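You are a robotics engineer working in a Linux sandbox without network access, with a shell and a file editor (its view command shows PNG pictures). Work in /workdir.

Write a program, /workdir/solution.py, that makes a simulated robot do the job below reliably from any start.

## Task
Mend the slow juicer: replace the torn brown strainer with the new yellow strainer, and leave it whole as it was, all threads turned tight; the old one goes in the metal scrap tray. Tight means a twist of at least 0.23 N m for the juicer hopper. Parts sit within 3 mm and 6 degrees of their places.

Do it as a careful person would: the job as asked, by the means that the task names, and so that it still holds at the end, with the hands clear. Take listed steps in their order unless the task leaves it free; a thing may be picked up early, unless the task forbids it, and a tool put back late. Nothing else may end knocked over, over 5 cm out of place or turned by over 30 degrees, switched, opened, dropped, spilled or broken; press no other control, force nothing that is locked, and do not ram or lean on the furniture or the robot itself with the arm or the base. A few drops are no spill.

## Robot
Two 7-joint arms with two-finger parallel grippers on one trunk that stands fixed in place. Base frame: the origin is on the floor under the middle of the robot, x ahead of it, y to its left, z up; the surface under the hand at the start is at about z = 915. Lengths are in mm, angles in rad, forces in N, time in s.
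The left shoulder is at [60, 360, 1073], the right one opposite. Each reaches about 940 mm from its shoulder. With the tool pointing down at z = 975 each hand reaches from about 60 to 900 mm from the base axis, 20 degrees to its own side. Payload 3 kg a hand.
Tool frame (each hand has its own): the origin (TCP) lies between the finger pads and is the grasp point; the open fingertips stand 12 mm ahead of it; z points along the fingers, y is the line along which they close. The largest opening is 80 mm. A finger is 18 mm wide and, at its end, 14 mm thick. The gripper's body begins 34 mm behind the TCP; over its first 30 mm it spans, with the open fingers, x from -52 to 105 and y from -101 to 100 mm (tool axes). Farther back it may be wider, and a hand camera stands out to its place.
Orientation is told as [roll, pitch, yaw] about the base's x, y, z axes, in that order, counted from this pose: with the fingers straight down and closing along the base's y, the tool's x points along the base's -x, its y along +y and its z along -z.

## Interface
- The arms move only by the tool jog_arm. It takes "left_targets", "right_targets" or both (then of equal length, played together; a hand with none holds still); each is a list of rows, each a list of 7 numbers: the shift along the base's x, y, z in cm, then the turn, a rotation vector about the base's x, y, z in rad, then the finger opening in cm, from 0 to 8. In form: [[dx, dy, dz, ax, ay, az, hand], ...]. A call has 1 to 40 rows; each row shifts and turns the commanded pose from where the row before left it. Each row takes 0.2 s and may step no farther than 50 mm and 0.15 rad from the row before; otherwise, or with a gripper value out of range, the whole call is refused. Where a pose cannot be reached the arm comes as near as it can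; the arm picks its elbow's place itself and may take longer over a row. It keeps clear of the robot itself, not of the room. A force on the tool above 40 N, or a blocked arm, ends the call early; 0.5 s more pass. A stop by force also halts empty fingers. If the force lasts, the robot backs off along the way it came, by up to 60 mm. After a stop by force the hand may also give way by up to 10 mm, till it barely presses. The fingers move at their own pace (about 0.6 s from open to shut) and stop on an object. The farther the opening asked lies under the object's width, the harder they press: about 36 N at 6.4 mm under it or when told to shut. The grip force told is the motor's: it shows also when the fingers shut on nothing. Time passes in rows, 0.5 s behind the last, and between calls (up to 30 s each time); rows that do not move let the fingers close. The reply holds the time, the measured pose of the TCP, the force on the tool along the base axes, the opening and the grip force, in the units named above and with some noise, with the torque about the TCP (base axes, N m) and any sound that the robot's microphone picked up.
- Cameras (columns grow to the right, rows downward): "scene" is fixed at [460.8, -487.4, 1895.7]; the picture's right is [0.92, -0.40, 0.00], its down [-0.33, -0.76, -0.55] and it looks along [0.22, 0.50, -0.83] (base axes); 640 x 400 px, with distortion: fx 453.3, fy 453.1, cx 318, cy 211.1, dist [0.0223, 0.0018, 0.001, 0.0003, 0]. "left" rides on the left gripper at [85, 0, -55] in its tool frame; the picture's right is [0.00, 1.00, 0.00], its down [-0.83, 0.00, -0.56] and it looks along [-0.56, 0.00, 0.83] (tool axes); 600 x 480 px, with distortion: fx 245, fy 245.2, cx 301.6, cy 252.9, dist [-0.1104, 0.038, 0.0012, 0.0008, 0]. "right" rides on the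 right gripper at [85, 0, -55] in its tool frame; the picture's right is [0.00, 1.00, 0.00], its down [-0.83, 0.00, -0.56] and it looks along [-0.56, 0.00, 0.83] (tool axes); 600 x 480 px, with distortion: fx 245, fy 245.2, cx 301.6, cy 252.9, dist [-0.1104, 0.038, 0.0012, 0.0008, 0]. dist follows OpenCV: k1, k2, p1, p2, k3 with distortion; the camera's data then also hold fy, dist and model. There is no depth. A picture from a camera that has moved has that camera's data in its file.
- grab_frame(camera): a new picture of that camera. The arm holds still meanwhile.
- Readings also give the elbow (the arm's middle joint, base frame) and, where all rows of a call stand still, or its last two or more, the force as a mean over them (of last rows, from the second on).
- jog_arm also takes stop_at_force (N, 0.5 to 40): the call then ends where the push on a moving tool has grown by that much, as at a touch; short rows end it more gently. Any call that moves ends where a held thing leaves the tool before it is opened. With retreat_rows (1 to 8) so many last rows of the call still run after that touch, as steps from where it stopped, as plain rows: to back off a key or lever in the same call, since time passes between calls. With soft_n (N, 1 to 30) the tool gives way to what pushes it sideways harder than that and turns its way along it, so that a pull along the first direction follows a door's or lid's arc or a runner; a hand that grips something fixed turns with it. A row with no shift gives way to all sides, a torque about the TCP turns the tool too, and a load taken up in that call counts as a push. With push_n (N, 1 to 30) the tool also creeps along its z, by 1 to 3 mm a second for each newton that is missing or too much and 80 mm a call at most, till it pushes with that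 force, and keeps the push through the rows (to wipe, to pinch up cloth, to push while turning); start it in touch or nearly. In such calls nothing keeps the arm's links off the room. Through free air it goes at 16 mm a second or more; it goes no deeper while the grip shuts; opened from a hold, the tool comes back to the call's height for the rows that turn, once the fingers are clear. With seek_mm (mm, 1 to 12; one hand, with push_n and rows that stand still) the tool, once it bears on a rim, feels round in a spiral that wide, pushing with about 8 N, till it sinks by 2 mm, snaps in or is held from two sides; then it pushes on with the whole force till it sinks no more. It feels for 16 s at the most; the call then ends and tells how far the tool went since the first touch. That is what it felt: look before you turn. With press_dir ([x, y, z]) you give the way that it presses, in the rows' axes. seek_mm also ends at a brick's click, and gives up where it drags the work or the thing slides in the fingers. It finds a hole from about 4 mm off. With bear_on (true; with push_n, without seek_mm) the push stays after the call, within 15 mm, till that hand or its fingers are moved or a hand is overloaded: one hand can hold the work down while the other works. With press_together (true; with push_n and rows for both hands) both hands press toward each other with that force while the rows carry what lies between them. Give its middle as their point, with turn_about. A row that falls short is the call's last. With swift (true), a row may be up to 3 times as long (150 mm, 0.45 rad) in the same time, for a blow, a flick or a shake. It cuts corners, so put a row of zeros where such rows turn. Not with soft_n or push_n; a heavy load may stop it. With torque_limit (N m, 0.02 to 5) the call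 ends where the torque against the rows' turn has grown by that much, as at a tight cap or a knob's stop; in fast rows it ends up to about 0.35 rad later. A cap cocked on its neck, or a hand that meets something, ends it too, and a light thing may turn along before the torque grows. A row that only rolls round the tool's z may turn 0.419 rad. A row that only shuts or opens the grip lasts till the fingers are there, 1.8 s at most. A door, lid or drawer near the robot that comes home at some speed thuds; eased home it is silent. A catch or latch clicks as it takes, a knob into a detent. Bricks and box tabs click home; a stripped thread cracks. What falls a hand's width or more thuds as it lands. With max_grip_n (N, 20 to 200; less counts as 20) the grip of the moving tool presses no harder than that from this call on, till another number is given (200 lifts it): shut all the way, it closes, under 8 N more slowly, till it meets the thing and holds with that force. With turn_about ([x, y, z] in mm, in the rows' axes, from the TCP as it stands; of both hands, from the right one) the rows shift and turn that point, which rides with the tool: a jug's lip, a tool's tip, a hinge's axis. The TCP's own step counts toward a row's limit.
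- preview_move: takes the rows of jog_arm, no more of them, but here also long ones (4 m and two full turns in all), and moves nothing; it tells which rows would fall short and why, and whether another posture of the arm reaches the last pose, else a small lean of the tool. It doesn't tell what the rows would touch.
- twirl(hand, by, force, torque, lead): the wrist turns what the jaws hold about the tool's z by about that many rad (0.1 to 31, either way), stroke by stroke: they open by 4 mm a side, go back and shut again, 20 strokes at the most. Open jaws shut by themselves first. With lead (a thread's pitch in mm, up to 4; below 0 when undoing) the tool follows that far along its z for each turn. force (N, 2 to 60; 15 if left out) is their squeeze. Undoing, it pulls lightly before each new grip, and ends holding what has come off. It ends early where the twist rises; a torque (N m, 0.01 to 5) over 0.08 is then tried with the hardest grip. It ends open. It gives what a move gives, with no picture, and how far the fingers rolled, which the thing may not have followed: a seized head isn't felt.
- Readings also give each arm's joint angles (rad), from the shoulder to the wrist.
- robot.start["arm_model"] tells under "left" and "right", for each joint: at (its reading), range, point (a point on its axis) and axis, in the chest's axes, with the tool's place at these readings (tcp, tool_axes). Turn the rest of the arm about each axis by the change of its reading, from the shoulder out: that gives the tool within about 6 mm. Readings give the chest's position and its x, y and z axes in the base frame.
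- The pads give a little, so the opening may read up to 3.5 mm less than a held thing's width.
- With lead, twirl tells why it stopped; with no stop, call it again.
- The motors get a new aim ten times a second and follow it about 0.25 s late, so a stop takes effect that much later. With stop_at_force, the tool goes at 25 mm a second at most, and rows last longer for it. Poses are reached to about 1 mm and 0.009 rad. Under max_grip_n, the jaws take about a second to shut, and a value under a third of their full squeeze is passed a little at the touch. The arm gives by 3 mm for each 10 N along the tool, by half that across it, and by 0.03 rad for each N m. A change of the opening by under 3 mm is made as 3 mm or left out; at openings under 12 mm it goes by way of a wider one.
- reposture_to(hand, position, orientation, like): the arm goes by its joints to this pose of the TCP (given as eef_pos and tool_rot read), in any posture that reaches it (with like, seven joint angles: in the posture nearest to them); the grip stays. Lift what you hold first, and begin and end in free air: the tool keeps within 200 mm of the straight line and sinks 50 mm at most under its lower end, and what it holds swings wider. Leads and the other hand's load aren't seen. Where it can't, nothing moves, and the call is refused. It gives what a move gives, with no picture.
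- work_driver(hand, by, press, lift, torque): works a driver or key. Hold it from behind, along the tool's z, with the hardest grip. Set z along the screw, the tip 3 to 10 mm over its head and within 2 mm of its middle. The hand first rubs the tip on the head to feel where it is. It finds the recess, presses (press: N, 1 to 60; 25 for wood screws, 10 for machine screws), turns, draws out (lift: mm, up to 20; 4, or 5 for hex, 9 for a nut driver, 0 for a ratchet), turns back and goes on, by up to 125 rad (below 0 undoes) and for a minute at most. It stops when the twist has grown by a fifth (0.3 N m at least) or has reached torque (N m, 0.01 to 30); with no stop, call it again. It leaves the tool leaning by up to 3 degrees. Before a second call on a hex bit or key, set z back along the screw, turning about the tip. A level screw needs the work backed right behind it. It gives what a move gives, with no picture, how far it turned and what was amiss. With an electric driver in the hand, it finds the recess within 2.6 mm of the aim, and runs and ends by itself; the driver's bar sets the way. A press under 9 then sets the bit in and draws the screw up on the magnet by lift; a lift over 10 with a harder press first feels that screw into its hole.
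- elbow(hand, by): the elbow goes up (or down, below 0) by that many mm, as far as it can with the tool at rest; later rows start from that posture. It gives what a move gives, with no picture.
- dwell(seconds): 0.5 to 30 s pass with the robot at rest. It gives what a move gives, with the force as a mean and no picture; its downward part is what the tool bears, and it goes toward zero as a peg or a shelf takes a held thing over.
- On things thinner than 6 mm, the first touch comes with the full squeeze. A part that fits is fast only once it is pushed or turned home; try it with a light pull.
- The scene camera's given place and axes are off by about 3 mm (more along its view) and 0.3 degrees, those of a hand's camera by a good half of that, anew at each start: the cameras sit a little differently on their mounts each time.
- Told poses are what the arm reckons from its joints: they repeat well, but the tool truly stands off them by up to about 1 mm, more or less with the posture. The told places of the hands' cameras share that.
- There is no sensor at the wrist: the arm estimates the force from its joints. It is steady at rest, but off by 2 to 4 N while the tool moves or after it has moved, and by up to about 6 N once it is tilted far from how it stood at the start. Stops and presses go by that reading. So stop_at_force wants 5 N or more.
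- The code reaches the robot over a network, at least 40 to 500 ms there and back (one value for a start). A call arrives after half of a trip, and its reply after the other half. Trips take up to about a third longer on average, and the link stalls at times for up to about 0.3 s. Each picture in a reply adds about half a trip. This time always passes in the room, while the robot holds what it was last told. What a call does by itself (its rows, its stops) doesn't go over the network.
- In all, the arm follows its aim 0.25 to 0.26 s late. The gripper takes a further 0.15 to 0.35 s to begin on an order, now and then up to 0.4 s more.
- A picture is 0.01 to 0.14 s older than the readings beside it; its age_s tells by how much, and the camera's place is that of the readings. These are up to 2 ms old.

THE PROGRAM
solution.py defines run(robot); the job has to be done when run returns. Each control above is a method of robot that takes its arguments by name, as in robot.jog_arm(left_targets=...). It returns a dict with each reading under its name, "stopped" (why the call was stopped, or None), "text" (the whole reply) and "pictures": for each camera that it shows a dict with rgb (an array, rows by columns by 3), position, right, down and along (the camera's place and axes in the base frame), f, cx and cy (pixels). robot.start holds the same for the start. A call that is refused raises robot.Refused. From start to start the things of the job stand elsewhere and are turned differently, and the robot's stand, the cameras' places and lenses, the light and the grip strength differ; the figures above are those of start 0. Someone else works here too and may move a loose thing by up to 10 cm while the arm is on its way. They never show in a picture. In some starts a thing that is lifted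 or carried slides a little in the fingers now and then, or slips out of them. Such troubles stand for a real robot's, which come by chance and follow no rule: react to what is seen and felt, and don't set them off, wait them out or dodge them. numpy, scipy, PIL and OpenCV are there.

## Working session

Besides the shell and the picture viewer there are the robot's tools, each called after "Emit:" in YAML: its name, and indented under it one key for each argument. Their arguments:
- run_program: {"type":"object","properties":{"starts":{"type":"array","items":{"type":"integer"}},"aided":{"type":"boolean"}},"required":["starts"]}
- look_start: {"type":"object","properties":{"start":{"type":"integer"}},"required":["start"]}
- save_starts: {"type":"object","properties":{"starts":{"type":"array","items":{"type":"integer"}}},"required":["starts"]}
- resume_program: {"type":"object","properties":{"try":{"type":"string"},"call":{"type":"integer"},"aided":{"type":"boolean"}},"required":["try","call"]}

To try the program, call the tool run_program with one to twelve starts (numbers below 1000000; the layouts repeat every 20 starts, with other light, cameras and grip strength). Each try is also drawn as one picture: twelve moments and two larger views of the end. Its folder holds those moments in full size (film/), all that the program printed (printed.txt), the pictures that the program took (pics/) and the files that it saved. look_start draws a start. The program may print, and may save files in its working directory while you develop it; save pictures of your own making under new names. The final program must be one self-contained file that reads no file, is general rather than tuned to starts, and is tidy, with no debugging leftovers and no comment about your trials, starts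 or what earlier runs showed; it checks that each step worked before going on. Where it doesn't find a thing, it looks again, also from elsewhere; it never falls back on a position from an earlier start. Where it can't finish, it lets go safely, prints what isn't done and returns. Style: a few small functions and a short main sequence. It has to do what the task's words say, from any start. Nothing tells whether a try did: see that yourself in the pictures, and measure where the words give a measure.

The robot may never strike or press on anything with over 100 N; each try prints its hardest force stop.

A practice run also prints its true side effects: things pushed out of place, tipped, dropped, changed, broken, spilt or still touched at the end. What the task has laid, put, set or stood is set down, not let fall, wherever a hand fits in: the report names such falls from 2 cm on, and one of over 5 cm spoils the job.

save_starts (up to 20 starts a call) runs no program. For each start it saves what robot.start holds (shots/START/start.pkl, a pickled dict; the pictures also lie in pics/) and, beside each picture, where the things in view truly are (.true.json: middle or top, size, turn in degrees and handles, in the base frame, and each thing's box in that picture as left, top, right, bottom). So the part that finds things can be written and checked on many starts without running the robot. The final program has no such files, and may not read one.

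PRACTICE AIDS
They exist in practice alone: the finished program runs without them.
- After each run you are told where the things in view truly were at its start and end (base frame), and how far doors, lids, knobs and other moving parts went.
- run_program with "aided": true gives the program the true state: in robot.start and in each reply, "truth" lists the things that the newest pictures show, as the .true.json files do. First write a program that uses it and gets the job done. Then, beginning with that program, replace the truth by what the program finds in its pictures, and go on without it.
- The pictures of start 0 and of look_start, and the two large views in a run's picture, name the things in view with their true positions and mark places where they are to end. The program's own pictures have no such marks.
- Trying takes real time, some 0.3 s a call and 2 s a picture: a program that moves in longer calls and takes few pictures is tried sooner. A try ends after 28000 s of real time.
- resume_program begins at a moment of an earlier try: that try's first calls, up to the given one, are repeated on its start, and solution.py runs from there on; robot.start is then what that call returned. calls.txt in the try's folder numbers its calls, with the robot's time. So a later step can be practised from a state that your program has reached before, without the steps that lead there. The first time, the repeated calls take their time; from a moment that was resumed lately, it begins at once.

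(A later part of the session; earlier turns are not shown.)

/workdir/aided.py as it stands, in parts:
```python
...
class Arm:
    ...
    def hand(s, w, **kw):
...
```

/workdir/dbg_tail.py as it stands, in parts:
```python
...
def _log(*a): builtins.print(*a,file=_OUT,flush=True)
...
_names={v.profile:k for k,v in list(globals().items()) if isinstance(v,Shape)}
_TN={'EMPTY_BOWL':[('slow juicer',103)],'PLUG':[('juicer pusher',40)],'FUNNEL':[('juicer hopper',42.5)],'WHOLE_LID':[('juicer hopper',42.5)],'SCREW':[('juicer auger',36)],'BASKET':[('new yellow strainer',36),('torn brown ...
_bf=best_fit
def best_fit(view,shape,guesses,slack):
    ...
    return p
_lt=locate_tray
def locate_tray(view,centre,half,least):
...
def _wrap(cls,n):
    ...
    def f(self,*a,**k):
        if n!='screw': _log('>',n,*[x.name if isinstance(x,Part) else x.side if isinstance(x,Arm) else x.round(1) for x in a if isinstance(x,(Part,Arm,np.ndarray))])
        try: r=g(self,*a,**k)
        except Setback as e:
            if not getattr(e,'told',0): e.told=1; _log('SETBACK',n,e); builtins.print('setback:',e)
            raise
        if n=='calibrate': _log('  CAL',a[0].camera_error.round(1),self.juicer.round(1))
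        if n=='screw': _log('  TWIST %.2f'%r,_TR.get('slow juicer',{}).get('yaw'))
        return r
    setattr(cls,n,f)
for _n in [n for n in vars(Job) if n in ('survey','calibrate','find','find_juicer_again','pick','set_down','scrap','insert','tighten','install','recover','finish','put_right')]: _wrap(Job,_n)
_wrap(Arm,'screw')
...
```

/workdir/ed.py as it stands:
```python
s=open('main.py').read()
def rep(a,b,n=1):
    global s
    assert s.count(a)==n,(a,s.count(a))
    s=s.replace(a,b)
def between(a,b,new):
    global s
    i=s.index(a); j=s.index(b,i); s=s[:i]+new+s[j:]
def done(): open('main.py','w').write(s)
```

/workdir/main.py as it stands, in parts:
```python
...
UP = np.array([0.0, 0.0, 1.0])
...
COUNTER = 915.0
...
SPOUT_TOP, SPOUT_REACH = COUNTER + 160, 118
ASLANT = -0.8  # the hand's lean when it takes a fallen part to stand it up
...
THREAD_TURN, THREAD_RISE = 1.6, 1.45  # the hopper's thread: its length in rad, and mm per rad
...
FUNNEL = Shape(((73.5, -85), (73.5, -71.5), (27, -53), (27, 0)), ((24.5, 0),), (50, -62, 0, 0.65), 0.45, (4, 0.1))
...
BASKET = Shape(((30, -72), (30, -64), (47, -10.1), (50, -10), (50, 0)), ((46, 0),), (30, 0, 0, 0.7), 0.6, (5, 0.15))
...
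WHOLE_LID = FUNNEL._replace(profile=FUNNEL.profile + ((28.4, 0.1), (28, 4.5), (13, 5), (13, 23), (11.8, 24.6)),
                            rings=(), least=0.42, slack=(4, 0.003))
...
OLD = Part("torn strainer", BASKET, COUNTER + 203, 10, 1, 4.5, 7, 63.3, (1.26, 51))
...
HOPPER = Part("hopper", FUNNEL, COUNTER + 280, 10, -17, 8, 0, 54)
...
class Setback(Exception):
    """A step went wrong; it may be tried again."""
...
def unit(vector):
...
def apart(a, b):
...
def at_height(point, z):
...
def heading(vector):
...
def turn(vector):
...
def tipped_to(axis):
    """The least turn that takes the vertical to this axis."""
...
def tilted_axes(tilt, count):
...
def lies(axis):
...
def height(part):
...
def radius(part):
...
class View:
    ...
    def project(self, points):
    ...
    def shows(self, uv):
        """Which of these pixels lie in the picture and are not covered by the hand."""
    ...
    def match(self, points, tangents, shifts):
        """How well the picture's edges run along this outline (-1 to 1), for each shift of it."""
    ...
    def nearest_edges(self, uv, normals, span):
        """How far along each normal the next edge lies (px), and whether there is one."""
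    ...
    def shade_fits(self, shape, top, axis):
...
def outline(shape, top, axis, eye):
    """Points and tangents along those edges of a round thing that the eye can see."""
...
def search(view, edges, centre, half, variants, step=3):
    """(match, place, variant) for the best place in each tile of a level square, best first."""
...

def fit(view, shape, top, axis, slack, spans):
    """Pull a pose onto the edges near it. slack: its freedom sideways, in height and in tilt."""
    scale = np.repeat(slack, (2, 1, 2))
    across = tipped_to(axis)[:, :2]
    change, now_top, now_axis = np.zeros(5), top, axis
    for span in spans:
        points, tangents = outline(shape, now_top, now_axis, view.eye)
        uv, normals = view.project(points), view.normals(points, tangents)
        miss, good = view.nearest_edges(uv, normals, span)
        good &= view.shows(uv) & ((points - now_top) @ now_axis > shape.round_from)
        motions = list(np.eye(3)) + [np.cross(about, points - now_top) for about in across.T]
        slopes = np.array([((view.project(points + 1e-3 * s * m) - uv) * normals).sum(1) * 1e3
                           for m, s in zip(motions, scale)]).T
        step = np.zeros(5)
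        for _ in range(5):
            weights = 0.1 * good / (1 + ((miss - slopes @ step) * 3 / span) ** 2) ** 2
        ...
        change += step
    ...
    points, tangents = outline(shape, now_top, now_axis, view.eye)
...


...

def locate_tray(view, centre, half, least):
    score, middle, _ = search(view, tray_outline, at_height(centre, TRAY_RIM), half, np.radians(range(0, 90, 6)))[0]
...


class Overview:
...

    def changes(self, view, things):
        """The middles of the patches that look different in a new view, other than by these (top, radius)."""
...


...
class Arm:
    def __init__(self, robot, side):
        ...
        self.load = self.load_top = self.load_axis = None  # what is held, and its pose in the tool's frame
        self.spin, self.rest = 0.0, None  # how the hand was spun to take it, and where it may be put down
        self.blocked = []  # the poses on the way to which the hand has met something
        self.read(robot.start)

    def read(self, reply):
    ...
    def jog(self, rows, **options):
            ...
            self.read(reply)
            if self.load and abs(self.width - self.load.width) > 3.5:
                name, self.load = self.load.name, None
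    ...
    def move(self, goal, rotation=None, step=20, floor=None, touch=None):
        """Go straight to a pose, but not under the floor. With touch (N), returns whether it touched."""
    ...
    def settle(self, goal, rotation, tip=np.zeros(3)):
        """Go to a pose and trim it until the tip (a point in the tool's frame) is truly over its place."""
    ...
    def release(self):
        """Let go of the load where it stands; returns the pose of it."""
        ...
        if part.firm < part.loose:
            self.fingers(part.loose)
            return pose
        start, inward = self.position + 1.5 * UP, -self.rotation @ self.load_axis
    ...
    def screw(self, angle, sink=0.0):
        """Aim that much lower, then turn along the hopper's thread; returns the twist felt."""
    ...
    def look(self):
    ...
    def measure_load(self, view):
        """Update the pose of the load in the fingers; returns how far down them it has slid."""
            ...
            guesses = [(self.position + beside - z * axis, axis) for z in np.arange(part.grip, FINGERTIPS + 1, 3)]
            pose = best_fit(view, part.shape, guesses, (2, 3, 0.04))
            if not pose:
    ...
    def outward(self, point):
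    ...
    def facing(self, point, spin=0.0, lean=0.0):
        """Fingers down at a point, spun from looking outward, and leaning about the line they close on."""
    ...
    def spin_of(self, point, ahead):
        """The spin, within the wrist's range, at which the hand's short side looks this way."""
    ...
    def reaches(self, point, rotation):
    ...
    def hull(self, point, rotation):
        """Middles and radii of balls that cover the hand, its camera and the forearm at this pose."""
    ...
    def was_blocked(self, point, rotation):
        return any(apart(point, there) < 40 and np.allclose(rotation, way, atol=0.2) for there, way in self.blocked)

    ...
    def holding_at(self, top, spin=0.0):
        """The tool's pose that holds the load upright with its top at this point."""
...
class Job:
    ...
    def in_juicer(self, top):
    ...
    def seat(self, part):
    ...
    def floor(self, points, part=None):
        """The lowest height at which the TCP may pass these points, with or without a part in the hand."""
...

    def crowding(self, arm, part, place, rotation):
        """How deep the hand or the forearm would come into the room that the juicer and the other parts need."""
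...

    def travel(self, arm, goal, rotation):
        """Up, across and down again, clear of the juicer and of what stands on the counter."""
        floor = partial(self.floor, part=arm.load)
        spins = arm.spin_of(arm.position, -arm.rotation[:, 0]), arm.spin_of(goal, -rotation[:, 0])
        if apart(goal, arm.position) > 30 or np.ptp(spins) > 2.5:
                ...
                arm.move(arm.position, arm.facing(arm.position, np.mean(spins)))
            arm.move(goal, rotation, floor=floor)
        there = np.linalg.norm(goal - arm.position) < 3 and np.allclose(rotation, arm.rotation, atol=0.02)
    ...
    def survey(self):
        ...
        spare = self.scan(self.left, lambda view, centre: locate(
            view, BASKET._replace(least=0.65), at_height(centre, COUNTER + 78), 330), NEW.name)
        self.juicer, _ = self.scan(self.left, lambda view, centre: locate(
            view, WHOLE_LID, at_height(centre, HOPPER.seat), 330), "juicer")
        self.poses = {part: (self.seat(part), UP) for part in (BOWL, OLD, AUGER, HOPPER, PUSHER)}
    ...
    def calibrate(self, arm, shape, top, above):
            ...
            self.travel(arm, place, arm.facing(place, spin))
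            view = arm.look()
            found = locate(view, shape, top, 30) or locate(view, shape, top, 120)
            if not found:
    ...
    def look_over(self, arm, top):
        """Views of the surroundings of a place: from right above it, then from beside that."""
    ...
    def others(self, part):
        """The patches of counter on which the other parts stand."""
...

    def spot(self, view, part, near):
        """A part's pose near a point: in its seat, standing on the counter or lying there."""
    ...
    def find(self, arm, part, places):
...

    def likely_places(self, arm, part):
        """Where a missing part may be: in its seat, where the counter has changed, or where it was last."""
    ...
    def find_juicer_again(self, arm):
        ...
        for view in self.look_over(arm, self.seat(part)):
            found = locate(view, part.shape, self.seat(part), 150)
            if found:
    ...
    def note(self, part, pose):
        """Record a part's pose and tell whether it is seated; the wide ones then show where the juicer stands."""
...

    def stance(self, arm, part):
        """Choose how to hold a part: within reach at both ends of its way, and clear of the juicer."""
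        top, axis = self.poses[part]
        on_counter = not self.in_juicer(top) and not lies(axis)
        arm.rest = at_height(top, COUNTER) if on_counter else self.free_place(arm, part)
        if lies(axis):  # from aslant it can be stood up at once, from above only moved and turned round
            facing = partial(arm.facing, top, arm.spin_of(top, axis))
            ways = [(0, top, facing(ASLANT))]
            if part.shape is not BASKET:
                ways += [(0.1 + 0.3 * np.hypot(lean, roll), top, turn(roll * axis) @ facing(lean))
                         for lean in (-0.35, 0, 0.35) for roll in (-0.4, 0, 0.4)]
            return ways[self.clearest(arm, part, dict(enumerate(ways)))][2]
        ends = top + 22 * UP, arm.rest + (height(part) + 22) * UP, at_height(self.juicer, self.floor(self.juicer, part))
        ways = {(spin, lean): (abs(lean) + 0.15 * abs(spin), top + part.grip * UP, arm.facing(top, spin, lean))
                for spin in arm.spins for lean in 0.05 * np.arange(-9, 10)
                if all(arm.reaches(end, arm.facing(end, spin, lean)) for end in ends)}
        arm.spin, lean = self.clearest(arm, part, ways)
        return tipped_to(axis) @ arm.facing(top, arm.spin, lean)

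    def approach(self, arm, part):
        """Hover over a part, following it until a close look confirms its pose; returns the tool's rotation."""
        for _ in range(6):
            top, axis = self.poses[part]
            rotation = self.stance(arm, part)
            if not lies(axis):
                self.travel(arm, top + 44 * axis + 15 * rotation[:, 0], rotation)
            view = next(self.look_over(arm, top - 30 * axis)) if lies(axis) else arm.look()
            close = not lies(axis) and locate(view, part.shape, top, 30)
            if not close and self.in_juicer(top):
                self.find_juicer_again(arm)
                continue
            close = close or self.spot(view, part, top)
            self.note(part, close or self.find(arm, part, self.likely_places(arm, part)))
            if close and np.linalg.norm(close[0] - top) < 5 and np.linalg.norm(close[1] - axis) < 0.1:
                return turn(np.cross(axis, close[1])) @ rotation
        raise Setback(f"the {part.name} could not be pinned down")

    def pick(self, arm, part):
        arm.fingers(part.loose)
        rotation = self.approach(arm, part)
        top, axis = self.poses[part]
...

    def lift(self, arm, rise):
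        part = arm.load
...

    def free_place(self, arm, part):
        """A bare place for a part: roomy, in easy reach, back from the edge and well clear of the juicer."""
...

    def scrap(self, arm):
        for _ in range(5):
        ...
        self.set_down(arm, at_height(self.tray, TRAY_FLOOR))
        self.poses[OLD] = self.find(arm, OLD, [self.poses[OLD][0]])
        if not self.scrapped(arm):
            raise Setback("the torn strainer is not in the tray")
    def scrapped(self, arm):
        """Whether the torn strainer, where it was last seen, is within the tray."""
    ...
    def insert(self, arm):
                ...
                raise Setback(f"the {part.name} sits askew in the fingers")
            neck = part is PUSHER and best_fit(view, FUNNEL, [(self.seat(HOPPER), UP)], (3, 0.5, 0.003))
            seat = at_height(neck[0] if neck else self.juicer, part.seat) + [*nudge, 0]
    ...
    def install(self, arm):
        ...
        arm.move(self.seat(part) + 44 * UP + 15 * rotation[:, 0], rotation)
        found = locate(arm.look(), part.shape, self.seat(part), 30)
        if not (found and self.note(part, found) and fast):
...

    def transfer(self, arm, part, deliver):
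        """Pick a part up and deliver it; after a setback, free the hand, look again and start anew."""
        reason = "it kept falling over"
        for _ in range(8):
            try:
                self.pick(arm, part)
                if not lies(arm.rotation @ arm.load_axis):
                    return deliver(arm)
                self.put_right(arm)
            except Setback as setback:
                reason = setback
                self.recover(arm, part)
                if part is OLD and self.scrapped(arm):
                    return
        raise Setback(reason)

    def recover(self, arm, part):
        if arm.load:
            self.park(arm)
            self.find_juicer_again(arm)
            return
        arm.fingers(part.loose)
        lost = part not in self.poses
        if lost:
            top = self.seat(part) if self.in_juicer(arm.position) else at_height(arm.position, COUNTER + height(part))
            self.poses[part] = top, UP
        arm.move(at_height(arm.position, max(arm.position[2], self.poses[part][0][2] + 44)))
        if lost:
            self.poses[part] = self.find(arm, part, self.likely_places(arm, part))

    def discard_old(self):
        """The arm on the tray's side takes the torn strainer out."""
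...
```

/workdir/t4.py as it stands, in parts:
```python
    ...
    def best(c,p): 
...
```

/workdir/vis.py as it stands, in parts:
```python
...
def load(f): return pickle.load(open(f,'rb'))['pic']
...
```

```bash
cd /workdir && cp main.py main_v5.py && cat > e.py <<'E'
from ed import *
between('def fit(view,','def locate_tray(','''def likeness(views, shape, top, axis):
    """How well the edges run along a thing's outline at this pose, in the two views that show it best."""
    scores = []
    for view in views:
        points, tangents = outline(shape, top, axis, view.eye)
        in_sight = max(view.shows(view.project(points)).mean(), 0.6)
        scores.append(view.match(points, tangents, np.zeros((1, 3)))[0] / in_sight)
    return np.mean(sorted(scores)[-2:])


def misfit(view, shape, top, axis, across, span):
    """How far each point of the outline is off an edge, whether it counts, and how shifts and tilts move it."""
    points, tangents = outline(shape, top, axis, view.eye)
    uv, normals = view.project(points), view.normals(points, tangents)
    miss, good = view.nearest_edges(uv, normals, span)
    motions = list(np.eye(3)) + [np.cross(about, points - top) for about in across.T]
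    slopes = np.array([((view.project(points + 1e-4 * motion) - uv) * normals).sum(1) * 1e4 for motion in motions])
    return miss, good & view.shows(uv) & ((points - top) @ axis > shape.round_from), slopes.T


def fit(views, shape, top, axis, slack, spans):
    """Pull a pose onto the edges near it. slack: its freedom sideways, in height and in tilt."""
    scale, across = np.repeat(slack, (2, 1, 2)), tipped_to(axis)[:, :2]
    change, pose = np.zeros(5), (top, axis)
    for span in spans:
        miss, good, slopes = map(np.concatenate, zip(*(misfit(view, shape, *pose, across, span) for view in views)))
        slopes, step = slopes * scale, np.zeros(5)
        for _ in range(5):
            weights = 0.1 * good / (1 + ((miss - slopes @ step) * 3 / span) ** 2) ** 2
            step = np.linalg.solve(slopes.T * weights @ slopes + np.eye(5), slopes.T @ (weights * miss) - change)
        change += step
        pose = top + (change * scale)[:3], turn(across @ (change * scale)[3:]) @ axis
    return pose


def best_pose(views, shape, poses):
    """The (top, axis) among these that the views bear out best, or None if none is good enough."""
    scored = [(likeness(views, shape, *pose), pose) for pose in poses if pose]
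    score, pose = max(scored, key=lambda entry: entry[0], default=(-1, None))
    return pose if score > shape.least else None


def best_fit(views, shape, guesses, slack):
    return best_pose(views, shape, [fit(views, shape, *guess, slack, spans)
                                    for guess in guesses for spans in ((3, 2, 2), (8, 6, 4, 3, 2, 2))])


def locate(views, shape, centre, half, taken=(), axes=None):
    """The pose of a thing whose top lies in a level square, but in none of the taken (middle, radius)."""
    edges, guesses = partial(outline, shape), []
    axes = axes or [UP] + (tilted_axes(0.26, 8) if shape.slack[1] > 0.05 else [])
    for view in views:
        peaks = [(top, axis) for _, top, axis in search(view, edges, centre, half, axes)[:200]
                 if view.shade_fits(shape, top, axis) and all(apart(top, middle) > r for middle, r in taken)]
        guesses += [search(view, edges, top, 3, [axis], step=1)[0][1:] for top, axis in peaks[:8]]
    return best_fit(views, shape, guesses, (6, *shape.slack))


def locate_fallen(views, part, centre, half, taken=()):
    tilt, z = part.fallen
    shape = part.shape._replace(least=0, slack=(4, 0.1), round_from=-np.inf)
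    return locate(views, shape, at_height(centre, COUNTER + z), half, taken, tilted_axes(tilt, 24))


''')
rep('''    def changes(self, view, things):''','''    def clutter(self, points):
        """From 0 where all these points are well over bare counter, to 1 where none is."""
        side = len(self.colour)
        index = ((points - self.places[0])[:, :2] / self.STEP).astype(int).clip(0, side - 1) @ [side, 1]
        return np.maximum(1 - self.room[index] / 25, 0).mean()

    def changes(self, view, things):''')
rep('''        self.spin, self.rest = 0.0, None  # how the hand was spun to take it, and where it may be put down
        self.blocked = []  # the poses on the way to which the hand has met something
''','''        self.load_width = 0.0  # the fingers' reading while they hold it
        self.spin, self.rest = 0.0, None  # how the hand was spun to take it, and where it may be put down
        self.blocked = []  # the poses that have come to nothing
''')
rep("abs(self.width - self.load.width) > 3.5","abs(self.width - self.load_width) > 3.5")
rep('''            self.fingers(part.loose)
            return pose''','''            self.fingers(max(part.loose, self.width / 10 + 2))
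            return pose''')
rep("best_fit(view, part.shape, guesses, (2, 3, 0.04))","best_fit([view], part.shape, guesses, (2, 3, 0.04))")
rep("apart(point, there) < 40 and","apart(point, there) < 30 and")
between('    def crowding(','    def travel(','''    def hindrance(self, arm, part, place, rotation):
        """How deep the hand or the forearm would come into the room that the juicer and the other parts need."""
        if not arm.reaches(place, rotation) or arm.was_blocked(place, rotation):
            return np.inf
        balls, radii = arm.hull(place, rotation)
        things = [(top, radius(other)) for other, (top, _) in self.poses.items() if other is not part]
        things.append((at_height(self.juicer, SPOUT_TOP), SPOUT_REACH))
        depths = [np.max(radii + np.minimum(r - apart(balls, top), top[2] - balls[:, 2])) for top, r in things]
        return 0.02 * max(0, *depths)

    def clutter(self, arm, place, rotation):
        """How much of the fingers and the hand would be over things other than the bare counter."""
        fingers = place + np.outer([-35, 35], rotation[:, 1])
        return 1.2 * self.overviews[arm].clutter(np.vstack([fingers, arm.hull(place, rotation)[0][:4]]))

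    def clearest(self, arm, part, ways):
        """That (reluctance, place, rotation, ...) which is least hindered and least disliked."""
        costs = [way[0] + self.hindrance(arm, part, *way[1:3]) for way in ways]
        if min(costs, default=np.inf) > 2.5:
            raise Setback(f"the hand has no room at the {part.name}")
        return ways[np.argmin(costs)]

''')
rep('''            view, BASKET._replace(least=0.65), at_height''','''            [view], BASKET._replace(least=0.65), at_height''')
rep('''            view, WHOLE_LID, at_height''','''            [view], WHOLE_LID, at_height''')
rep('''            view = arm.look()
            found = locate(view, shape, top, 30) or locate(view, shape, top, 120)''','''            views = [arm.look()]
            found = locate(views, shape, top, 30) or locate(views, shape, top, 120)''')
between('    def spot(','    def likely_places(','''    def find(self, arm, part):
        """Search for a part that is not where it was thought to be: seated, standing or lying."""
        shape, taken = part.shape._replace(least=0), self.others(part)
        for near in self.likely_places(arm, part):
            views = list(self.look_over(arm, near))
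            found = best_pose(views, shape._replace(least=0.85 * min(part.shape.least, 0.5)), [
                apart(near, self.juicer) < 120 and locate(views, shape, self.seat(part), 30),
                locate(views, shape, at_height(near, COUNTER + height(part)), 120, taken),
                part.fallen and locate_fallen(views, part, near, 90, taken)])
            if found:
                return self.note(part, found)
        raise Setback(f"the {part.name} was not found")

''')
rep("found = locate(view, part.shape, self.seat(part), 150)","found = locate([view], part.shape, self.seat(part), 150)")
between('    def stance(','    def lift(','''    def stance(self, arm, part):
        """Choose how to hold a part: within reach at both ends of its way, and clear of the juicer."""
        top, axis = self.poses[part]
        arm.rest = self.free_places(arm, part)[0][1] if self.in_juicer(top) else at_height(top, COUNTER)
        ends = top + 22 * UP, arm.rest + (height(part) + 22) * UP, at_height(self.juicer, self.floor(self.juicer, part))
        *_, rotation, arm.spin = self.clearest(arm, part, [
            (abs(lean) + 0.15 * abs(spin), top + part.grip * UP, arm.facing(top, spin, lean), spin)
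            for spin in arm.spins for lean in 0.05 * np.arange(-9, 10)
            if all(arm.reaches(end, arm.facing(end, spin, lean)) for end in ends)])
        return tipped_to(axis) @ rotation

    def approach(self, arm, part):
        """Hover over a part, following it until a close look confirms its pose; returns the tool's rotation."""
        for _ in range(5):
            top, axis = self.poses[part]
            rotation = self.stance(arm, part)
            self.travel(arm, top + 44 * axis + 15 * rotation[:, 0], rotation)
            close = locate([arm.look()], part.shape, top, 30)
            if close:
                self.note(part, close)
                if np.linalg.norm(close[0] - top) < 5 and np.linalg.norm(close[1] - axis) < 0.1:
                    return turn(np.cross(axis, close[1])) @ rotation
            elif self.in_juicer(top):
                self.find_juicer_again(arm)
            else:
                break
        raise Setback(f"the {part.name} is not where it was expected")

    def grasp(self, arm, part, start, place, rotation, widths):
        """Slide the fingers from the start to their place on a part, and close them to within these widths."""
        self.travel(arm, start, rotation)
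        arm.settle(start, rotation)
        arm.move(place, step=4, touch=10)
        if np.linalg.norm(place - arm.position) > 3:
            raise Setback(f"the fingers met something on their way to the {part.name}")
        arm.fingers(part.firm)
        if not widths[0] < arm.width < widths[1]:
            raise Setback(f"the fingers missed the {part.name}")
        top, axis = self.poses.pop(part)
        arm.load, arm.load_width = part, arm.width
        arm.load_axis = unit(axis @ arm.rotation * [1, 0, 1])  # the fingers have centred it
        arm.load_top = (top - arm.position) @ arm.rotation * [1, 0, 1]

    def pick(self, arm, part):
        arm.fingers(part.loose)
        rotation = self.approach(arm, part)
        top, axis = self.poses[part]
        self.grasp(arm, part, top + 22 * axis, top + part.grip * axis, rotation, (part.width - 3, part.width + 3))
        if part is HOPPER and self.in_juicer(top):
            arm.screw(0.2, sink=4)  # pressed down, the juicer stays put while the thread comes loose
            arm.screw(THREAD_TURN, sink=-4)
        start = arm.position
        self.lift(arm, part.entry + 5 if self.in_juicer(top) else 20)
        if arm.measure_load(arm.look()) > 6 or part.width - arm.width > 1.7:
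            arm.move(start, step=3, touch=7)
            arm.release()
            self.poses[part] = top, axis
            raise Setback(f"the {part.name} has slid in the fingers")

    def pick_fallen(self, arm, part):
        """Take a lying part by its top from aslant; without room for that, from above by its top or its body."""
        top, axis = self.poses[part]
        end, body = top + part.grip * axis, top - 48 * axis + 5 * UP
        grips = [(0, end, arm.facing(top, arm.spin_of(top, axis), ASLANT))]
        if part.shape is not BASKET:
            grips += [(0.5 + 0.3 * np.hypot(lean, roll), place,
                       turn(roll * axis) @ arm.facing(top, arm.spin_of(top, ahead), lean))
                      for place in (body, end) for ahead in (axis, -axis)
                      for lean in (-0.3, 0, 0.3) for roll in (-0.35, 0, 0.35)]
        ways = [(reluctance + self.clutter(arm, *pose), *pose) for reluctance, *pose in grips]
        _, place, rotation = self.clearest(arm, part, ways)
        arm.blocked.append((place, rotation))  # should it fail, the next try takes another way
        arm.fingers(7.2 if place is body else part.loose)
        way_in = axis if part.shape is BASKET else -rotation[:, 2]
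        widths = (36, 62) if place is body else (part.width - 3, part.width + 3)
        self.grasp(arm, part, place + (40 if place is body else 26) * way_in, place, rotation, widths)
        arm.blocked.pop()
        arm.rest = None
        self.lift(arm, 20)

''')
between('    def free_place(','    def scrap(','''    def free_places(self, arm, part):
        """(reluctance, place) for bare places, best first: roomy, in easy reach and well clear of the juicer."""
        places, room = self.overviews[arm].places, self.overviews[arm].room
        for middle, least in self.others(part):
            room = np.minimum(room, apart(places, middle) - least + radius(part) - 20)
        room = room - radius(part)
        away, reach = apart(places, self.juicer), apart(places, arm.shoulder)
        merit = (np.minimum(room, 30) - 0.2 * np.maximum(reach - 740, 0) - 0.3 * np.maximum(620 - reach, 0)
                 + 0.04 * np.minimum(away, 480) - 0.1 * np.maximum(away - 520, 0))
        usable = np.flatnonzero((room >= 8) & (reach < 810) & (reach > 350) & (away > 240))
        if not len(usable):
            raise Setback(f"there is no room for the {part.name}")
        usable = usable[np.argsort(-merit[usable])][::1 + len(usable) // 60]
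        return [(0.02 * (merit[usable[0]] - merit[k]), places[k]) for k in usable]

    def lower(self, arm, place, rotation):
        """Go over the pose at which the load should rest, feel for the ground and let go; returns its pose."""
        self.travel(arm, place + 36 * UP, rotation)
        if not arm.move(arm.position - 48 * UP, step=3, touch=7):
            raise Setback(f"the {arm.load.name} met no ground")
        return arm.release()

    def set_down(self, arm, ground):
        part, top = arm.load, ground + height(arm.load) * UP
        self.poses[part] = at_height(self.lower(arm, *arm.holding_at(top))[0], top[2]), UP
        arm.move(arm.position + 45 * UP)

    def stand_up(self, arm):
        """Stand a load that is held from aslant on a place with room for the leaning hand."""
        part, arm.spin = arm.load, 0.0
        *_, ground, arm.spin = self.clearest(arm, part, [
            (reluctance + 0.1 * abs(spin), *arm.holding_at(ground + height(part) * UP, spin), ground, spin)
            for reluctance, ground in self.free_places(arm, part) for spin in arm.spins])
        self.set_down(arm, ground)

    def lay_out(self, arm):
        """Lay a load that is held from above where, and turned so that, it can be taken from aslant."""
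        part, axis, ways = arm.load, arm.rotation @ arm.load_axis, []
        for reluctance, ground in self.free_places(arm, part):
            for ahead in tilted_axes(np.pi / 2, 18):
                top = ground + 35 * ahead + part.fallen[1] * UP
                aslant = top, arm.facing(top, arm.spin_of(top, ahead), ASLANT)
                rotation = turn(UP * (heading(ahead) - heading(axis))) @ arm.rotation
                cost = reluctance + 2 * (self.hindrance(arm, part, *aslant) + self.clutter(arm, *aslant))
                ways.append((cost / 2, top - rotation @ arm.load_top, rotation))
        self.poses[part] = self.lower(arm, *self.clearest(arm, part, ways)[1:])
        arm.move(arm.position + 45 * UP)
        self.find(arm, part)

    def park(self, arm):
        if arm.rest is not None:
            self.set_down(arm, arm.rest)
        elif arm.load_axis[2] < -0.7:
            self.stand_up(arm)
        else:
            self.lay_out(arm)

''')
rep('''        self.poses[OLD] = self.find(arm, OLD, [self.poses[OLD][0]])
        if not self.scrapped(arm):''','''        top, _ = self.poses[OLD]
        if not (locate([next(self.look_over(arm, top))], BASKET, top, 12) and self.scrapped(arm)):''')
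rep("best_fit(view, FUNNEL,","best_fit([view], FUNNEL,")
rep("found = locate(arm.look(), part.shape, self.seat(part), 30)","found = locate([arm.look()], part.shape, self.seat(part), 30)")
between('    def transfer(','    def discard_old(','''    def transfer(self, arm, part, deliver):
        """Pick a part up and deliver it; after a setback, free the hand, look again and start anew."""
        reason = f"the {part.name} kept falling over"
        for _ in range(12):
            try:
                if not lies(self.poses[part][1]):
                    self.pick(arm, part)
                    return deliver(arm)
                self.pick_fallen(arm, part)
                self.park(arm)
            except Setback as setback:
                reason = setback
                self.recover(arm, part)
                if part is OLD and self.scrapped(arm):
                    return
        raise Setback(reason)

    def recover(self, arm, part):
        if arm.load:
            self.park(arm)
            return self.find_juicer_again(arm)
        below = self.seat(part) if self.in_juicer(arm.position) else at_height(arm.position, COUNTER + height(part))
        top, _ = self.poses.setdefault(part, (below, UP))
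        arm.fingers(part.loose if part.shape is BASKET else max(part.loose, arm.opening, arm.width / 10 + 1))
        arm.move(at_height(arm.position, max(arm.position[2], top[2] + 44)))
        self.find(arm, part)

''')
done()
E
python e.py && python - <<'E'
s=open('/workdir/dbg_tail.py').read()
i=s.index('_bf=best_fit'); j=s.index('_lt=locate_tray')
s=s[:i]+'''_bp=best_pose
def best_pose(views,shape,poses):
    p=_bp(views,shape,poses); n=_names[shape.profile]
    q=p or _bp(views,shape._replace(least=-0.9),poses)
    if shape.least==0: return p
    if q:
        sc=' '.join('%.2f'%likeness([v],shape,*q) for v in views)
        er=[q[0]-h*q[1]-_TR[k]['centre'] for k,h in _TN.get(n,[]) if k in _TR]
        rest=['%.2f'%likeness(views,shape,*o) if o else '-' for o in poses] if len(views)>1 else ''
        _log('  FIT' if p else '  NOFIT',n,sc,q[0].round(1),np.degrees(q[1][:2]).round(1),'err '+str(min(er,key=np.linalg.norm).round(1)) if er else '',*rest)
    else: _log('  NOFIT',n,'no guesses')
    return p
'''+s[j:]
s=s.replace("'finish','put_right')","'finish','pick_fallen','stand_up','lay_out','grasp')")
s=s.replace("if isinstance(x,(Part,Arm,np.ndarray))","if isinstance(x,(Part,Arm)) or isinstance(x,np.ndarray) and x.ndim==1")
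open('/workdir/dbg_tail.py','w').write(s)
E
cat > lg.sh <<'E'
#!/bin/bash
r=$(ls -d runs/$1_*); echo == $r
grep -vE "^  [0-9]+ [lr][0-9]|^> (recover|find|set_down|finish)" $r/out.txt | sed -E 's/ (left|right)//; s/ (auger|pusher|new strainer)$//' | tr -s ' ' | cut -c1-140 | awk '/^ PIC/{p=$2;next} /FIT|CHANG/{print "p" p $0;next} {print}' | sed -n "${3:-1},$2p"
E
cat main.py dbg_tail.py res_tail.py > solution.py; python -m pyflakes main.py; awk 'length>120' main.py; python -c "import solution"
```

```text
python3.13: No module named pyflakes
```

Emit:
resume_program:
  try: "026_start0"
  call: 167
  aided: true

```text
start 0: the program ran to its end; ended at 406 s after 63 calls; force stops 0; side effects: juicer auger is still touched; picture: runs/059_start0/film.png
truly, at the start (base frame, mm): slow juicer middle [605.0, 88.0, 1017.0], turned -73.0 degrees; new yellow strainer middle [564.0, 348.0, 960.0], turned -91.0 degrees; juicer pusher middle [605.0, 89.0, 1180.0], turned -73.0 degrees; juicer hopper middle [605.0, 89.0, 1152.0], turned -73.0 degrees; torn brown strainer middle [605.0, 89.0, 1082.0], turned -73.0 degrees; scrap tray top [569.0, -218.0, 919.0], turned -122.0 degrees; small white board middle [564.0, 348.0, 919.0], turned -91.0 degrees; orange t-shirt middle [573.0, 569.0, 947.0], its own corners (two of the hem, then the upper outer ends) [[494.0, 565.0, 916.0], [566.0, 573.0, 916.0], [622.0, 471.0, 916.0], [518.0, 646.0, 916.0]], the middle of its top edge [657.0, 546.0, 920.0], 20% lying open
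truly, at the end (base frame, mm): slow juicer middle [605.0, 88.0, 1017.0], turned -73.0 degrees; new yellow strainer middle [604.0, 88.0, 1082.0], turned -116.0 degrees; juicer auger middle [635.0, 659.0, 1103.0], turned -80.0 degrees; juicer pusher middle [778.0, 535.0, 955.0], turned -31.0 degrees; juicer hopper middle [799.0, 391.0, 957.0], turned -44.0 degrees; torn brown strainer middle [570.0, -218.0, 955.0], turned -97.0 degrees; scrap tray top [569.0, -218.0, 919.0], turned -122.0 degrees; orange t-shirt middle [573.0, 569.0, 947.0], its own corners (two of the hem, then the upper outer ends) [[494.0, 565.0, 916.0], [566.0, 573.0, 916.0], [622.0, 471.0, 916.0], [518.0, 646.0, 916.0]], the middle of its top edge [657.0, 546.0, 920.0], 20% lying open; lid middle [765.0, 660.0, 971.0], turned -90.0 degrees; snap lid tub middle [765.0, 660.0, 944.0], turned -90.0 degrees; lid middle [780.0, 810.0, 1034.0], turned -90.0 degrees; preserving jar middle [780.0, 810.0, 976.0], turned -90.0 degrees; hand coffee mill crank middle [965.0, 710.0, 1084.0], turned to 0.0 degrees (shut 0.0, open 360.0); small white board middle [564.0, 348.0, 919.0], turned -91.0 degrees; sponge middle [800.0, 945.0, 931.0]; metal scrap tray middle [569.0, -218.0, 929.0], turned -122.0 degrees
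truly, parts that move: hand coffee mill crank turns from 0 (shut) to 360 (open) degrees: 0 at the start, 0 to 0 on the way, 0 at the end; salad spinner lid turns from 0 (shut) to 100 (open) degrees: -0 at the start, -0 to -0 on the way, -0 at the end; hand coffee mill grounds drawer slides from 0 (shut) to 75 (open) mm: 0 at the start, 0 to 0 on the way, 0 at the end; salad spinner basket turns from 0 (shut) to 90 (open) degrees: 0 at the start, 0 to 0 on the way, 0 at the end; salad spinner crank turns from 0 (shut) to 360 (open) degrees: -0 at the start, -0 to -0 on the way, -0 at the end
setback: the left hand did not get where it was sent
setback: the left hand did not get where it was sent
FAILED ('026_start0', 270.2) the left hand did not get where it was sent
setback: the left hand did not get where it was sent
The left hand is not clear: the left hand did not get where it was sent.
```

Emit:
resume_program:
  try: "040_start118"
  call: 225
  aided: true

```text
start 118: the program ran to its end; ended at 620 s after 103 calls; force stops 0; side effects: none; picture: runs/060_start118/film.png
truly, at the start (base frame, mm): slow juicer middle [545.0, 109.0, 1017.0], turned -98.0 degrees; new yellow strainer middle [563.0, 317.0, 960.0], turned 59.0 degrees; juicer pusher middle [545.0, 110.0, 1180.0], turned -98.0 degrees; juicer hopper middle [545.0, 110.0, 1152.0], turned -98.0 degrees; torn brown strainer middle [545.0, 110.0, 1082.0], turned -98.0 degrees; scrap tray top [499.0, -180.0, 919.0], turned -87.0 degrees
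truly, at the end (base frame, mm): slow juicer middle [543.0, 108.0, 1017.0], turned -101.0 degrees; new yellow strainer middle [543.0, 110.0, 1082.0], turned 30.0 degrees; juicer pusher middle [703.0, 568.0, 955.0], turned -9.0 degrees; juicer hopper middle [544.0, 110.0, 1152.0], turned -100.0 degrees; torn brown strainer middle [498.0, -180.0, 955.0], turned -120.0 degrees; scrap tray top [499.0, -180.0, 919.0], turned -87.0 degrees; small white board middle [524.0, 351.0, 919.0], turned -66.0 degrees; metal scrap tray middle [499.0, -180.0, 929.0], turned -87.0 degrees
truly, parts that move: hand coffee mill crank turns from 0 (shut) to 360 (open) degrees: 0 at the start, 0 to 0 on the way, 0 at the end; salad spinner lid turns from 0 (shut) to 100 (open) degrees: -0 at the start, -0 to -0 on the way, -0 at the end; hand coffee mill grounds drawer slides from 0 (shut) to 75 (open) mm: 0 at the start, 0 to 0 on the way, 0 at the end; salad spinner basket turns from 0 (shut) to 90 (open) degrees: 0 at the start, 0 to 0 on the way, 0 at the end; salad spinner crank turns from 0 (shut) to 360 (open) degrees: -0 at the start, -0 to -0 on the way, -0 at the end; nutcracker lever turns from 0 (shut) to 85 (open) degrees: 85 at the start, 85 to 85 on the way, 85 at the end
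RECOVERED ('040_start118', 399.6)
```

Emit:
resume_program:
  try: "026_start3"
  call: 126
  aided: true

```text
start 3: the program ran to its end; ended at 356 s after 53 calls; force stops 0; side effects: none; picture: runs/061_start3/film.png
truly, at the start (base frame, mm): slow juicer middle [549.0, 123.0, 1017.0], turned -111.0 degrees; new yellow strainer middle [491.0, 418.0, 960.0], turned -142.0 degrees; juicer pusher middle [550.0, 124.0, 1180.0], turned -111.0 degrees; juicer hopper middle [550.0, 124.0, 1152.0], turned -111.0 degrees; torn brown strainer middle [550.0, 124.0, 1082.0], turned -111.0 degrees; scrap tray top [528.0, -194.0, 919.0], turned -122.0 degrees
truly, at the end (base frame, mm): slow juicer middle [549.0, 122.0, 1017.0], turned -111.0 degrees; new yellow strainer middle [787.0, 214.0, 951.0], turned 53.0 degrees; juicer auger middle [799.0, 330.0, 951.0], turned -87.0 degrees; juicer pusher middle [698.0, 582.0, 955.0], turned -66.0 degrees; juicer hopper middle [791.0, 470.0, 957.0], turned -77.0 degrees; torn brown strainer middle [529.0, -193.0, 955.0], turned -141.0 degrees; scrap tray top [528.0, -194.0, 919.0], turned -122.0 degrees; small white board middle [555.0, 373.0, 919.0], turned -64.0 degrees; metal scrap tray middle [528.0, -194.0, 929.0], turned -122.0 degrees
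truly, parts that move: hand coffee mill crank turns from 0 (shut) to 360 (open) degrees: 0 at the start, 0 to 0 on the way, 0 at the end; salad spinner lid turns from 0 (shut) to 100 (open) degrees: -0 at the start, -0 to -0 on the way, -0 at the end; hand coffee mill grounds drawer slides from 0 (shut) to 75 (open) mm: 0 at the start, 0 to 0 on the way, 0 at the end; salad spinner basket turns from 0 (shut) to 90 (open) degrees: 0 at the start, 0 to 0 on the way, 0 at the end; salad spinner crank turns from 0 (shut) to 360 (open) degrees: -0 at the start, -0 to -0 on the way, -0 at the end
RECOVERED ('026_start3', 237.4)
```

```bash
cd /workdir && ./lg.sh 059 30; ./lg.sh 060 40; ./lg.sh 061 20; grep -A14 "> lay_out" runs/059_start0/out.txt | head -24 | cut -c1-260
```

```text
== runs/059_start0
('026_start0', 270.2)
p0 CHANGES [[458.0, 153.0], [455.0, 192.0], [487.0, 229.0], [556.0, 360.0], [550.0, -143.0], [548.0, 226.0], [718.0, 162.0], [740.0, 566.0]]
p4 FIT SCREW 0.41 0.35 0.54 0.29 [712.8 112.4 949.3] [-19.3 -52.9] err [-2. -1.4 -0.4] - 0.38 0.48
> pick_fallen
> grasp auger [745.7 162.7 981.2] [729. 156.7 945.4]
> lay_out
p5 CHANGES [[455.0, 161.0], [455.0, 192.0], [489.0, 230.0], [556.0, 360.0], [550.0, -143.0], [546.0, 228.0], [596.0, 730.0], [742.0, 568.0]]
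p9 FIT SCREW 0.51 0.55 0.63 0.48 [560.7 761.1 951.4] [-50.7 23.6] err [-0.4 -0.8 0.5] - 0.28 0.59
> pick_fallen
> grasp auger [549.1 766.5 968.2] [566. 758.6 950.1]
> stand_up
SETBACK set_down the hand did not get where it was sent
> stand_up
SETBACK set_down the hand did not get where it was sent
> stand_up
SETBACK set_down the hand did not get where it was sent
END
== runs/060_start118
('040_start118', 399.6)
p0 CHANGES [[479.0, -133.0], [500.0, 245.0], [559.0, 325.0], [832.0, 243.0]]
p4 NOFIT PLUG 0.05 0.27 0.04 0.27 [471. 320.1 945.8] [49.5 28.1] err [-415.5 62.5 -0. ] - 0.27 0.27
p8 NOFIT PLUG 0.30 0.05 0.02 0.26 [465.8 325.7 945.2] [55.3 12.9] err [-424.8 78.7 -1. ] - 0.20 0.28
p12 FIT PLUG 0.65 0.63 0.62 0.57 [889.7 234.7 945.8] [56.9 -3.8] err [-2. -0.6 0.8] - 0.31 0.64
> pick_fallen
> grasp pusher [843.2 251.5 983.7] [842. 237.9 946.1]
> lay_out
p13 CHANGES [[480.0, -133.0], [559.0, 326.0], [685.0, 572.0]]
p17 FIT PLUG 0.55 0.51 0.57 0.59 [691. 526.9 945.2] [-11.1 -56. ] err [-1.3 -2. 0.6] - 0.25 0.58
> pick_fallen
> grasp pusher [688.2 513. 962.9] [691.9 531.3 944.8]
> stand_up
> pick
p18 FIT PLUG 0.67 [705. 565.5 994.5] [0. 0.] err [-0. -1.5 -0.5]
> grasp pusher [ 705. 565.5 1016.5] [705. 565.5 990. ]
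p19 FIT PLUG 0.72 [ 705.2 564. 1015.9] [ 0.8 -0.6] err [-0.3 -1.7 0.9]
END
== runs/061_start3
('026_start3', 237.4)
p0 CHANGES [[501.0, 414.0], [515.0, -133.0]]
p4 FIT BASKET 0.56 0.62 0.79 0.10 [469.8 426.3 970. ] [-15.2 52.4] err [ 0.4 -1.5 -4.1] - 0.33 0.70
> pick_fallen
> grasp new strainer [462.7 451. 978.3] [469.6 427.3 970.3]
> stand_up
> pick
p5 FIT BASKET 0.88 [784.2 215.6 986.5] [0.2 0. ] err [-0.9 -0.4 -0.5]
> grasp new strainer [ 784.2 215.6 1008.5] [784.2 215.6 987.5]
p6 FIT BASKET 0.86 [ 784.2 215. 1005.5] [ 0.2 -0.1] err [-0.9 -0.9 -0.5]
END
> lay_out left
  25 l13 t=323.7 p=[730.1, 156.6, 1211.7] r=[0.009, -0.269, -1.988] F=[1.7, -0.4, -0.5] Tz=-0.19 w=51.9  
  26 l17 t=327.7 p=[730.0, 156.9, 1211.0] r=[0.007, 0.003, 0.007] F=[1.8, -0.6, -0.3] Tz=-0.01 w=51.9  
  27 l32 t=334.7 p=[604.9, 738.7, 1114.8] r=[-0.3, -0.297, 2.826] F=[3.0, 1.3, 1.1] Tz=0.06 w=51.9  
  28 l7 t=340.6 p=[604.7, 741.2, 980.4] r=[-0.299, -0.288, 2.826] F=[2.7, 0.2, -0.8] Tz=0.08 w=51.9  
  29 l17 t=344.2 p=[604.4, 741.3, 945.8] r=[-0.295, -0.279, 2.826] F=[0.7, 0.5, 2.7] Tz=-0.09 w=51.9 STOP in row 15 (left hand): the force on the tool changed by as much as was asked; the commanded pose now lies on the row's lin 
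  30 l2 t=345.6 p=[604.5, 741.3, 946.1] r=[-0.295, -0.283, 2.826] F=[0.2, 0.4, 4.2] Tz=-0.11 w=71.8  
  31 l3 t=346.8 p=[604.5, 740.8, 990.7] r=[-0.297, -0.286, 2.824] F=[1.4, 0.4, -0.3] Tz=-0.12 w=71.8  
> find left auger
  32 l4 t=348.1 p=[604.8, 740.3, 1052.3] r=[-0.297, -0.286, 2.824] F=[0.5, -0.7, 0.9] Tz=-0.09 w=71.8  
  33 l27 t=354.1 p=[480.6, 300.8, 1329.7] r=[0.003, -0.004, 0.005] F=[1.4, -1.5, 1.3] Tz=-0.15 w=71.8  
  34 l1 t=354.9 p=[480.6, 301.0, 1329.7] r=[0.004, -0.002, 0.0] F=[0.3, -0.9, 1.4] Tz=-0.21 w=71.8  
  PIC 5
  CHANGES [[455.0, 161.0], [455.0, 192.0], [489.0, 230.0], [556.0, 360.0], [550.0, -143.0], [546.0, 228.0], [596.0, 730.0], [742.0, 568.0]]
  36 l26 t=360.9 p=[595.0, 729.5, 1089.0] r=[-0.002, 0.005, 0.602] F=[1.2, -0.4, 2.6] Tz=-0.08 w=71.8  
```

```bash
cd /workdir && grep -B9 -A12 -m1 "> stand_up" runs/059_start0/out.txt | cut -c1-420
```

```text
> pick_fallen left auger
  48 l2 t=382.1 p=[670.5, 623.8, 1088.3] r=[0.003, -0.002, 0.409] F=[-1.1, -0.3, 0.6] Tz=-0.11 w=44.8  
> grasp left auger [549.1 766.5 968.2] [566.  758.6 950.1]
  49 l20 t=386.7 p=[548.7, 765.1, 1052.2] r=[0.0, 0.806, 2.71] F=[2.3, -0.7, 0.8] Tz=-0.08 w=44.8  
  50 l5 t=390.6 p=[549.0, 767.1, 968.2] r=[-0.002, 0.797, 2.705] F=[1.2, -3.6, 0.4] Tz=0.12 w=44.8  
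  51 l1 t=391.4 p=[549.1, 766.8, 968.1] r=[0.0, 0.798, 2.696] F=[0.7, -4.0, 2.9] Tz=0.24 w=44.8  
  52 l7 t=393.4 p=[565.7, 757.6, 950.1] r=[0.0, 0.798, 2.696] F=[2.2, -0.8, 1.5] Tz=0.18 w=44.8  
  53 l2 t=394.9 p=[565.8, 758.1, 950.0] r=[-0.001, 0.798, 2.696] F=[2.7, -0.5, 2.1] Tz=0.18 w=16.9  
  54 l5 t=396.5 p=[566.0, 758.6, 969.6] r=[0.0, 0.796, 2.697] F=[1.8, -0.2, -0.6] Tz=-0.19 w=16.9  
> stand_up left
> set_down left [790. 250. 915.]
  55 l8 t=398.8 p=[565.5, 757.7, 1114.4] r=[0.0, 0.796, 2.697] F=[2.6, -1.2, 0.4] Tz=0.09 w=16.9  
  56 l29 t=400.6 p=[606.6, 664.8, 1113.8] r=[0.44, 0.667, -2.838] F=[1.9, -2.5, 1.3] Tz=0.01 w=16.9  
  57 l24 t=401.4 p=[606.3, 664.2, 1113.4] r=[0.449, 0.66, -2.824] F=[1.5, -1.3, 1.8] Tz=-0.03 w=16.9  
SETBACK set_down the left hand did not get where it was sent
> recover left auger
> stand_up left
> set_down left [790. 250. 915.]
  58 l16 t=402.3 p=[606.3, 664.2, 1113.1] r=[0.455, 0.665, -2.812] F=[1.2, -3.0, -0.1] Tz=0.05 w=16.9  
  59 l24 t=403.0 p=[604.9, 663.5, 1112.9] r=[0.455, 0.665, -2.812] F=[1.4, -1.6, 1.4] Tz=0.18 w=16.9  
  60 l24 t=403.8 p=[605.1, 660.9, 1112.5] r=[0.459, 0.668, -2.8] F=[2.9, -0.7, 1.6] Tz=-0.01 w=16.9  
SETBACK set_down the left hand did not get where it was sent
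```

```bash
cd /workdir && cat > e.py <<'E'
from ed import *
between('''        spins = arm.spin_of(arm.position, -arm.rotation[:, 0])''','''            arm.move(goal, rotation, floor=floor)''','''        spin = arm.spin_of(arm.position, -arm.rotation[:, 0])
        swing = arm.spin_of(goal, -rotation[:, 0]) - spin + heading(arm.outward(goal)) - heading(arm.outward(arm.position))
        if apart(goal, arm.position) > 30 or abs(swing) > 2.5:
            if arm.position[2] < floor(arm.position) - 2:
                arm.move(at_height(arm.position, floor(arm.position)))
            if abs(swing) > 2.5:  # the shortest turn could run the wrist into its stop
                arm.move(arm.position, arm.facing(arm.position, spin + swing / 2))
''')
rep('''        swing = arm.spin_of(goal, -rotation[:, 0]) - spin + heading(arm.outward(goal)) - heading(arm.outward(arm.position))
''','''        sweep = heading(arm.outward(goal)) - heading(arm.outward(arm.position))
        swing = sweep + arm.spin_of(goal, -rotation[:, 0]) - spin
''')
done()
E
python e.py; cat main.py dbg_tail.py res_tail.py > solution.py; python -c "import solution"
```

```text
(no output)
```

Emit:
resume_program:
  try: "026_start0"
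  call: 167
  aided: true

```text
start 0: the program ran to its end; ended at 447 s after 81 calls; force stops 0; side effects: none; picture: runs/062_start0/film.png
truly, at the start (base frame, mm): slow juicer middle [605.0, 88.0, 1017.0], turned -73.0 degrees; new yellow strainer middle [564.0, 348.0, 960.0], turned -91.0 degrees; juicer pusher middle [605.0, 89.0, 1180.0], turned -73.0 degrees; juicer hopper middle [605.0, 89.0, 1152.0], turned -73.0 degrees; torn brown strainer middle [605.0, 89.0, 1082.0], turned -73.0 degrees; scrap tray top [569.0, -218.0, 919.0], turned -122.0 degrees; small white board middle [564.0, 348.0, 919.0], turned -91.0 degrees; orange t-shirt middle [573.0, 569.0, 947.0], its own corners (two of the hem, then the upper outer ends) [[494.0, 565.0, 916.0], [566.0, 573.0, 916.0], [622.0, 471.0, 916.0], [518.0, 646.0, 916.0]], the middle of its top edge [657.0, 546.0, 920.0], 20% lying open
truly, at the end (base frame, mm): slow juicer middle [605.0, 88.0, 1017.0], turned -73.0 degrees; new yellow strainer middle [604.0, 88.0, 1082.0], turned -116.0 degrees; juicer auger middle [792.0, 251.0, 951.0], turned 83.0 degrees; juicer pusher middle [778.0, 535.0, 955.0], turned -31.0 degrees; juicer hopper middle [799.0, 391.0, 957.0], turned -44.0 degrees; torn brown strainer middle [570.0, -218.0, 955.0], turned -97.0 degrees; scrap tray top [569.0, -218.0, 919.0], turned -122.0 degrees; small white board middle [564.0, 348.0, 919.0], turned -91.0 degrees; metal scrap tray middle [569.0, -218.0, 929.0], turned -122.0 degrees
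truly, parts that move: salad spinner crank turns from 0 (shut) to 360 (open) degrees: -0 at the start, -0 to -0 on the way, -0 at the end; salad spinner lid turns from 0 (shut) to 100 (open) degrees: -0 at the start, -0 to -0 on the way, -0 at the end; salad spinner basket turns from 0 (shut) to 90 (open) degrees: 0 at the start, 0 to 0 on the way, 0 at the end; hand coffee mill crank turns from 0 (shut) to 360 (open) degrees: 0 at the start, 0 to 0 on the way, 0 at the end; hand coffee mill grounds drawer slides from 0 (shut) to 75 (open) mm: 0 at the start, 0 to 0 on the way, 0 at the end
RECOVERED ('026_start0', 270.2)
```

Emit:
resume_program:
  try: "026_start1"
  call: 156
  aided: true

```text
start 1: the program ran to its end; ended at 466 s after 79 calls; force stops 0; side effects: none; picture: runs/063_start1/film.png
truly, at the start (base frame, mm): slow juicer middle [554.0, 112.0, 1017.0], turned -91.0 degrees; new yellow strainer middle [474.0, 363.0, 958.0], turned -16.0 degrees; juicer pusher middle [554.0, 113.0, 1180.0], turned -91.0 degrees; juicer hopper middle [554.0, 113.0, 1152.0], turned -91.0 degrees; torn brown strainer middle [554.0, 113.0, 1082.0], turned -91.0 degrees; scrap tray top [503.0, -164.0, 919.0], turned -97.0 degrees; metal scrap tray middle [503.0, -164.0, 929.0], turned -97.0 degrees; small white board middle [562.0, 382.0, 919.0], turned -94.0 degrees
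truly, at the end (base frame, mm): slow juicer middle [554.0, 112.0, 1017.0], turned -91.0 degrees; new yellow strainer middle [554.0, 113.0, 1082.0], turned -42.0 degrees; juicer auger middle [798.0, 325.0, 951.0], turned -91.0 degrees; juicer pusher middle [693.0, 573.0, 955.0], turned -45.0 degrees; juicer hopper middle [791.0, 466.0, 957.0], turned -56.0 degrees; torn brown strainer middle [508.0, -163.0, 955.0], turned -124.0 degrees; scrap tray top [503.0, -164.0, 919.0], turned -97.0 degrees; small white board middle [562.0, 382.0, 919.0], turned -94.0 degrees; metal scrap tray middle [503.0, -164.0, 929.0], turned -97.0 degrees
truly, parts that move: hand coffee mill crank turns from 0 (shut) to 360 (open) degrees: 0 at the start, 0 to 0 on the way, 0 at the end; salad spinner lid turns from 0 (shut) to 100 (open) degrees: -0 at the start, -0 to -0 on the way, -0 at the end; hand coffee mill grounds drawer slides from 0 (shut) to 75 (open) mm: 0 at the start, 0 to 0 on the way, 0 at the end; salad spinner basket turns from 0 (shut) to 90 (open) degrees: 0 at the start, 0 to 0 on the way, 0 at the end; salad spinner crank turns from 0 (shut) to 360 (open) degrees: -0 at the start, -0 to -0 on the way, -0 at the end
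RECOVERED ('026_start1', 291.7)
```

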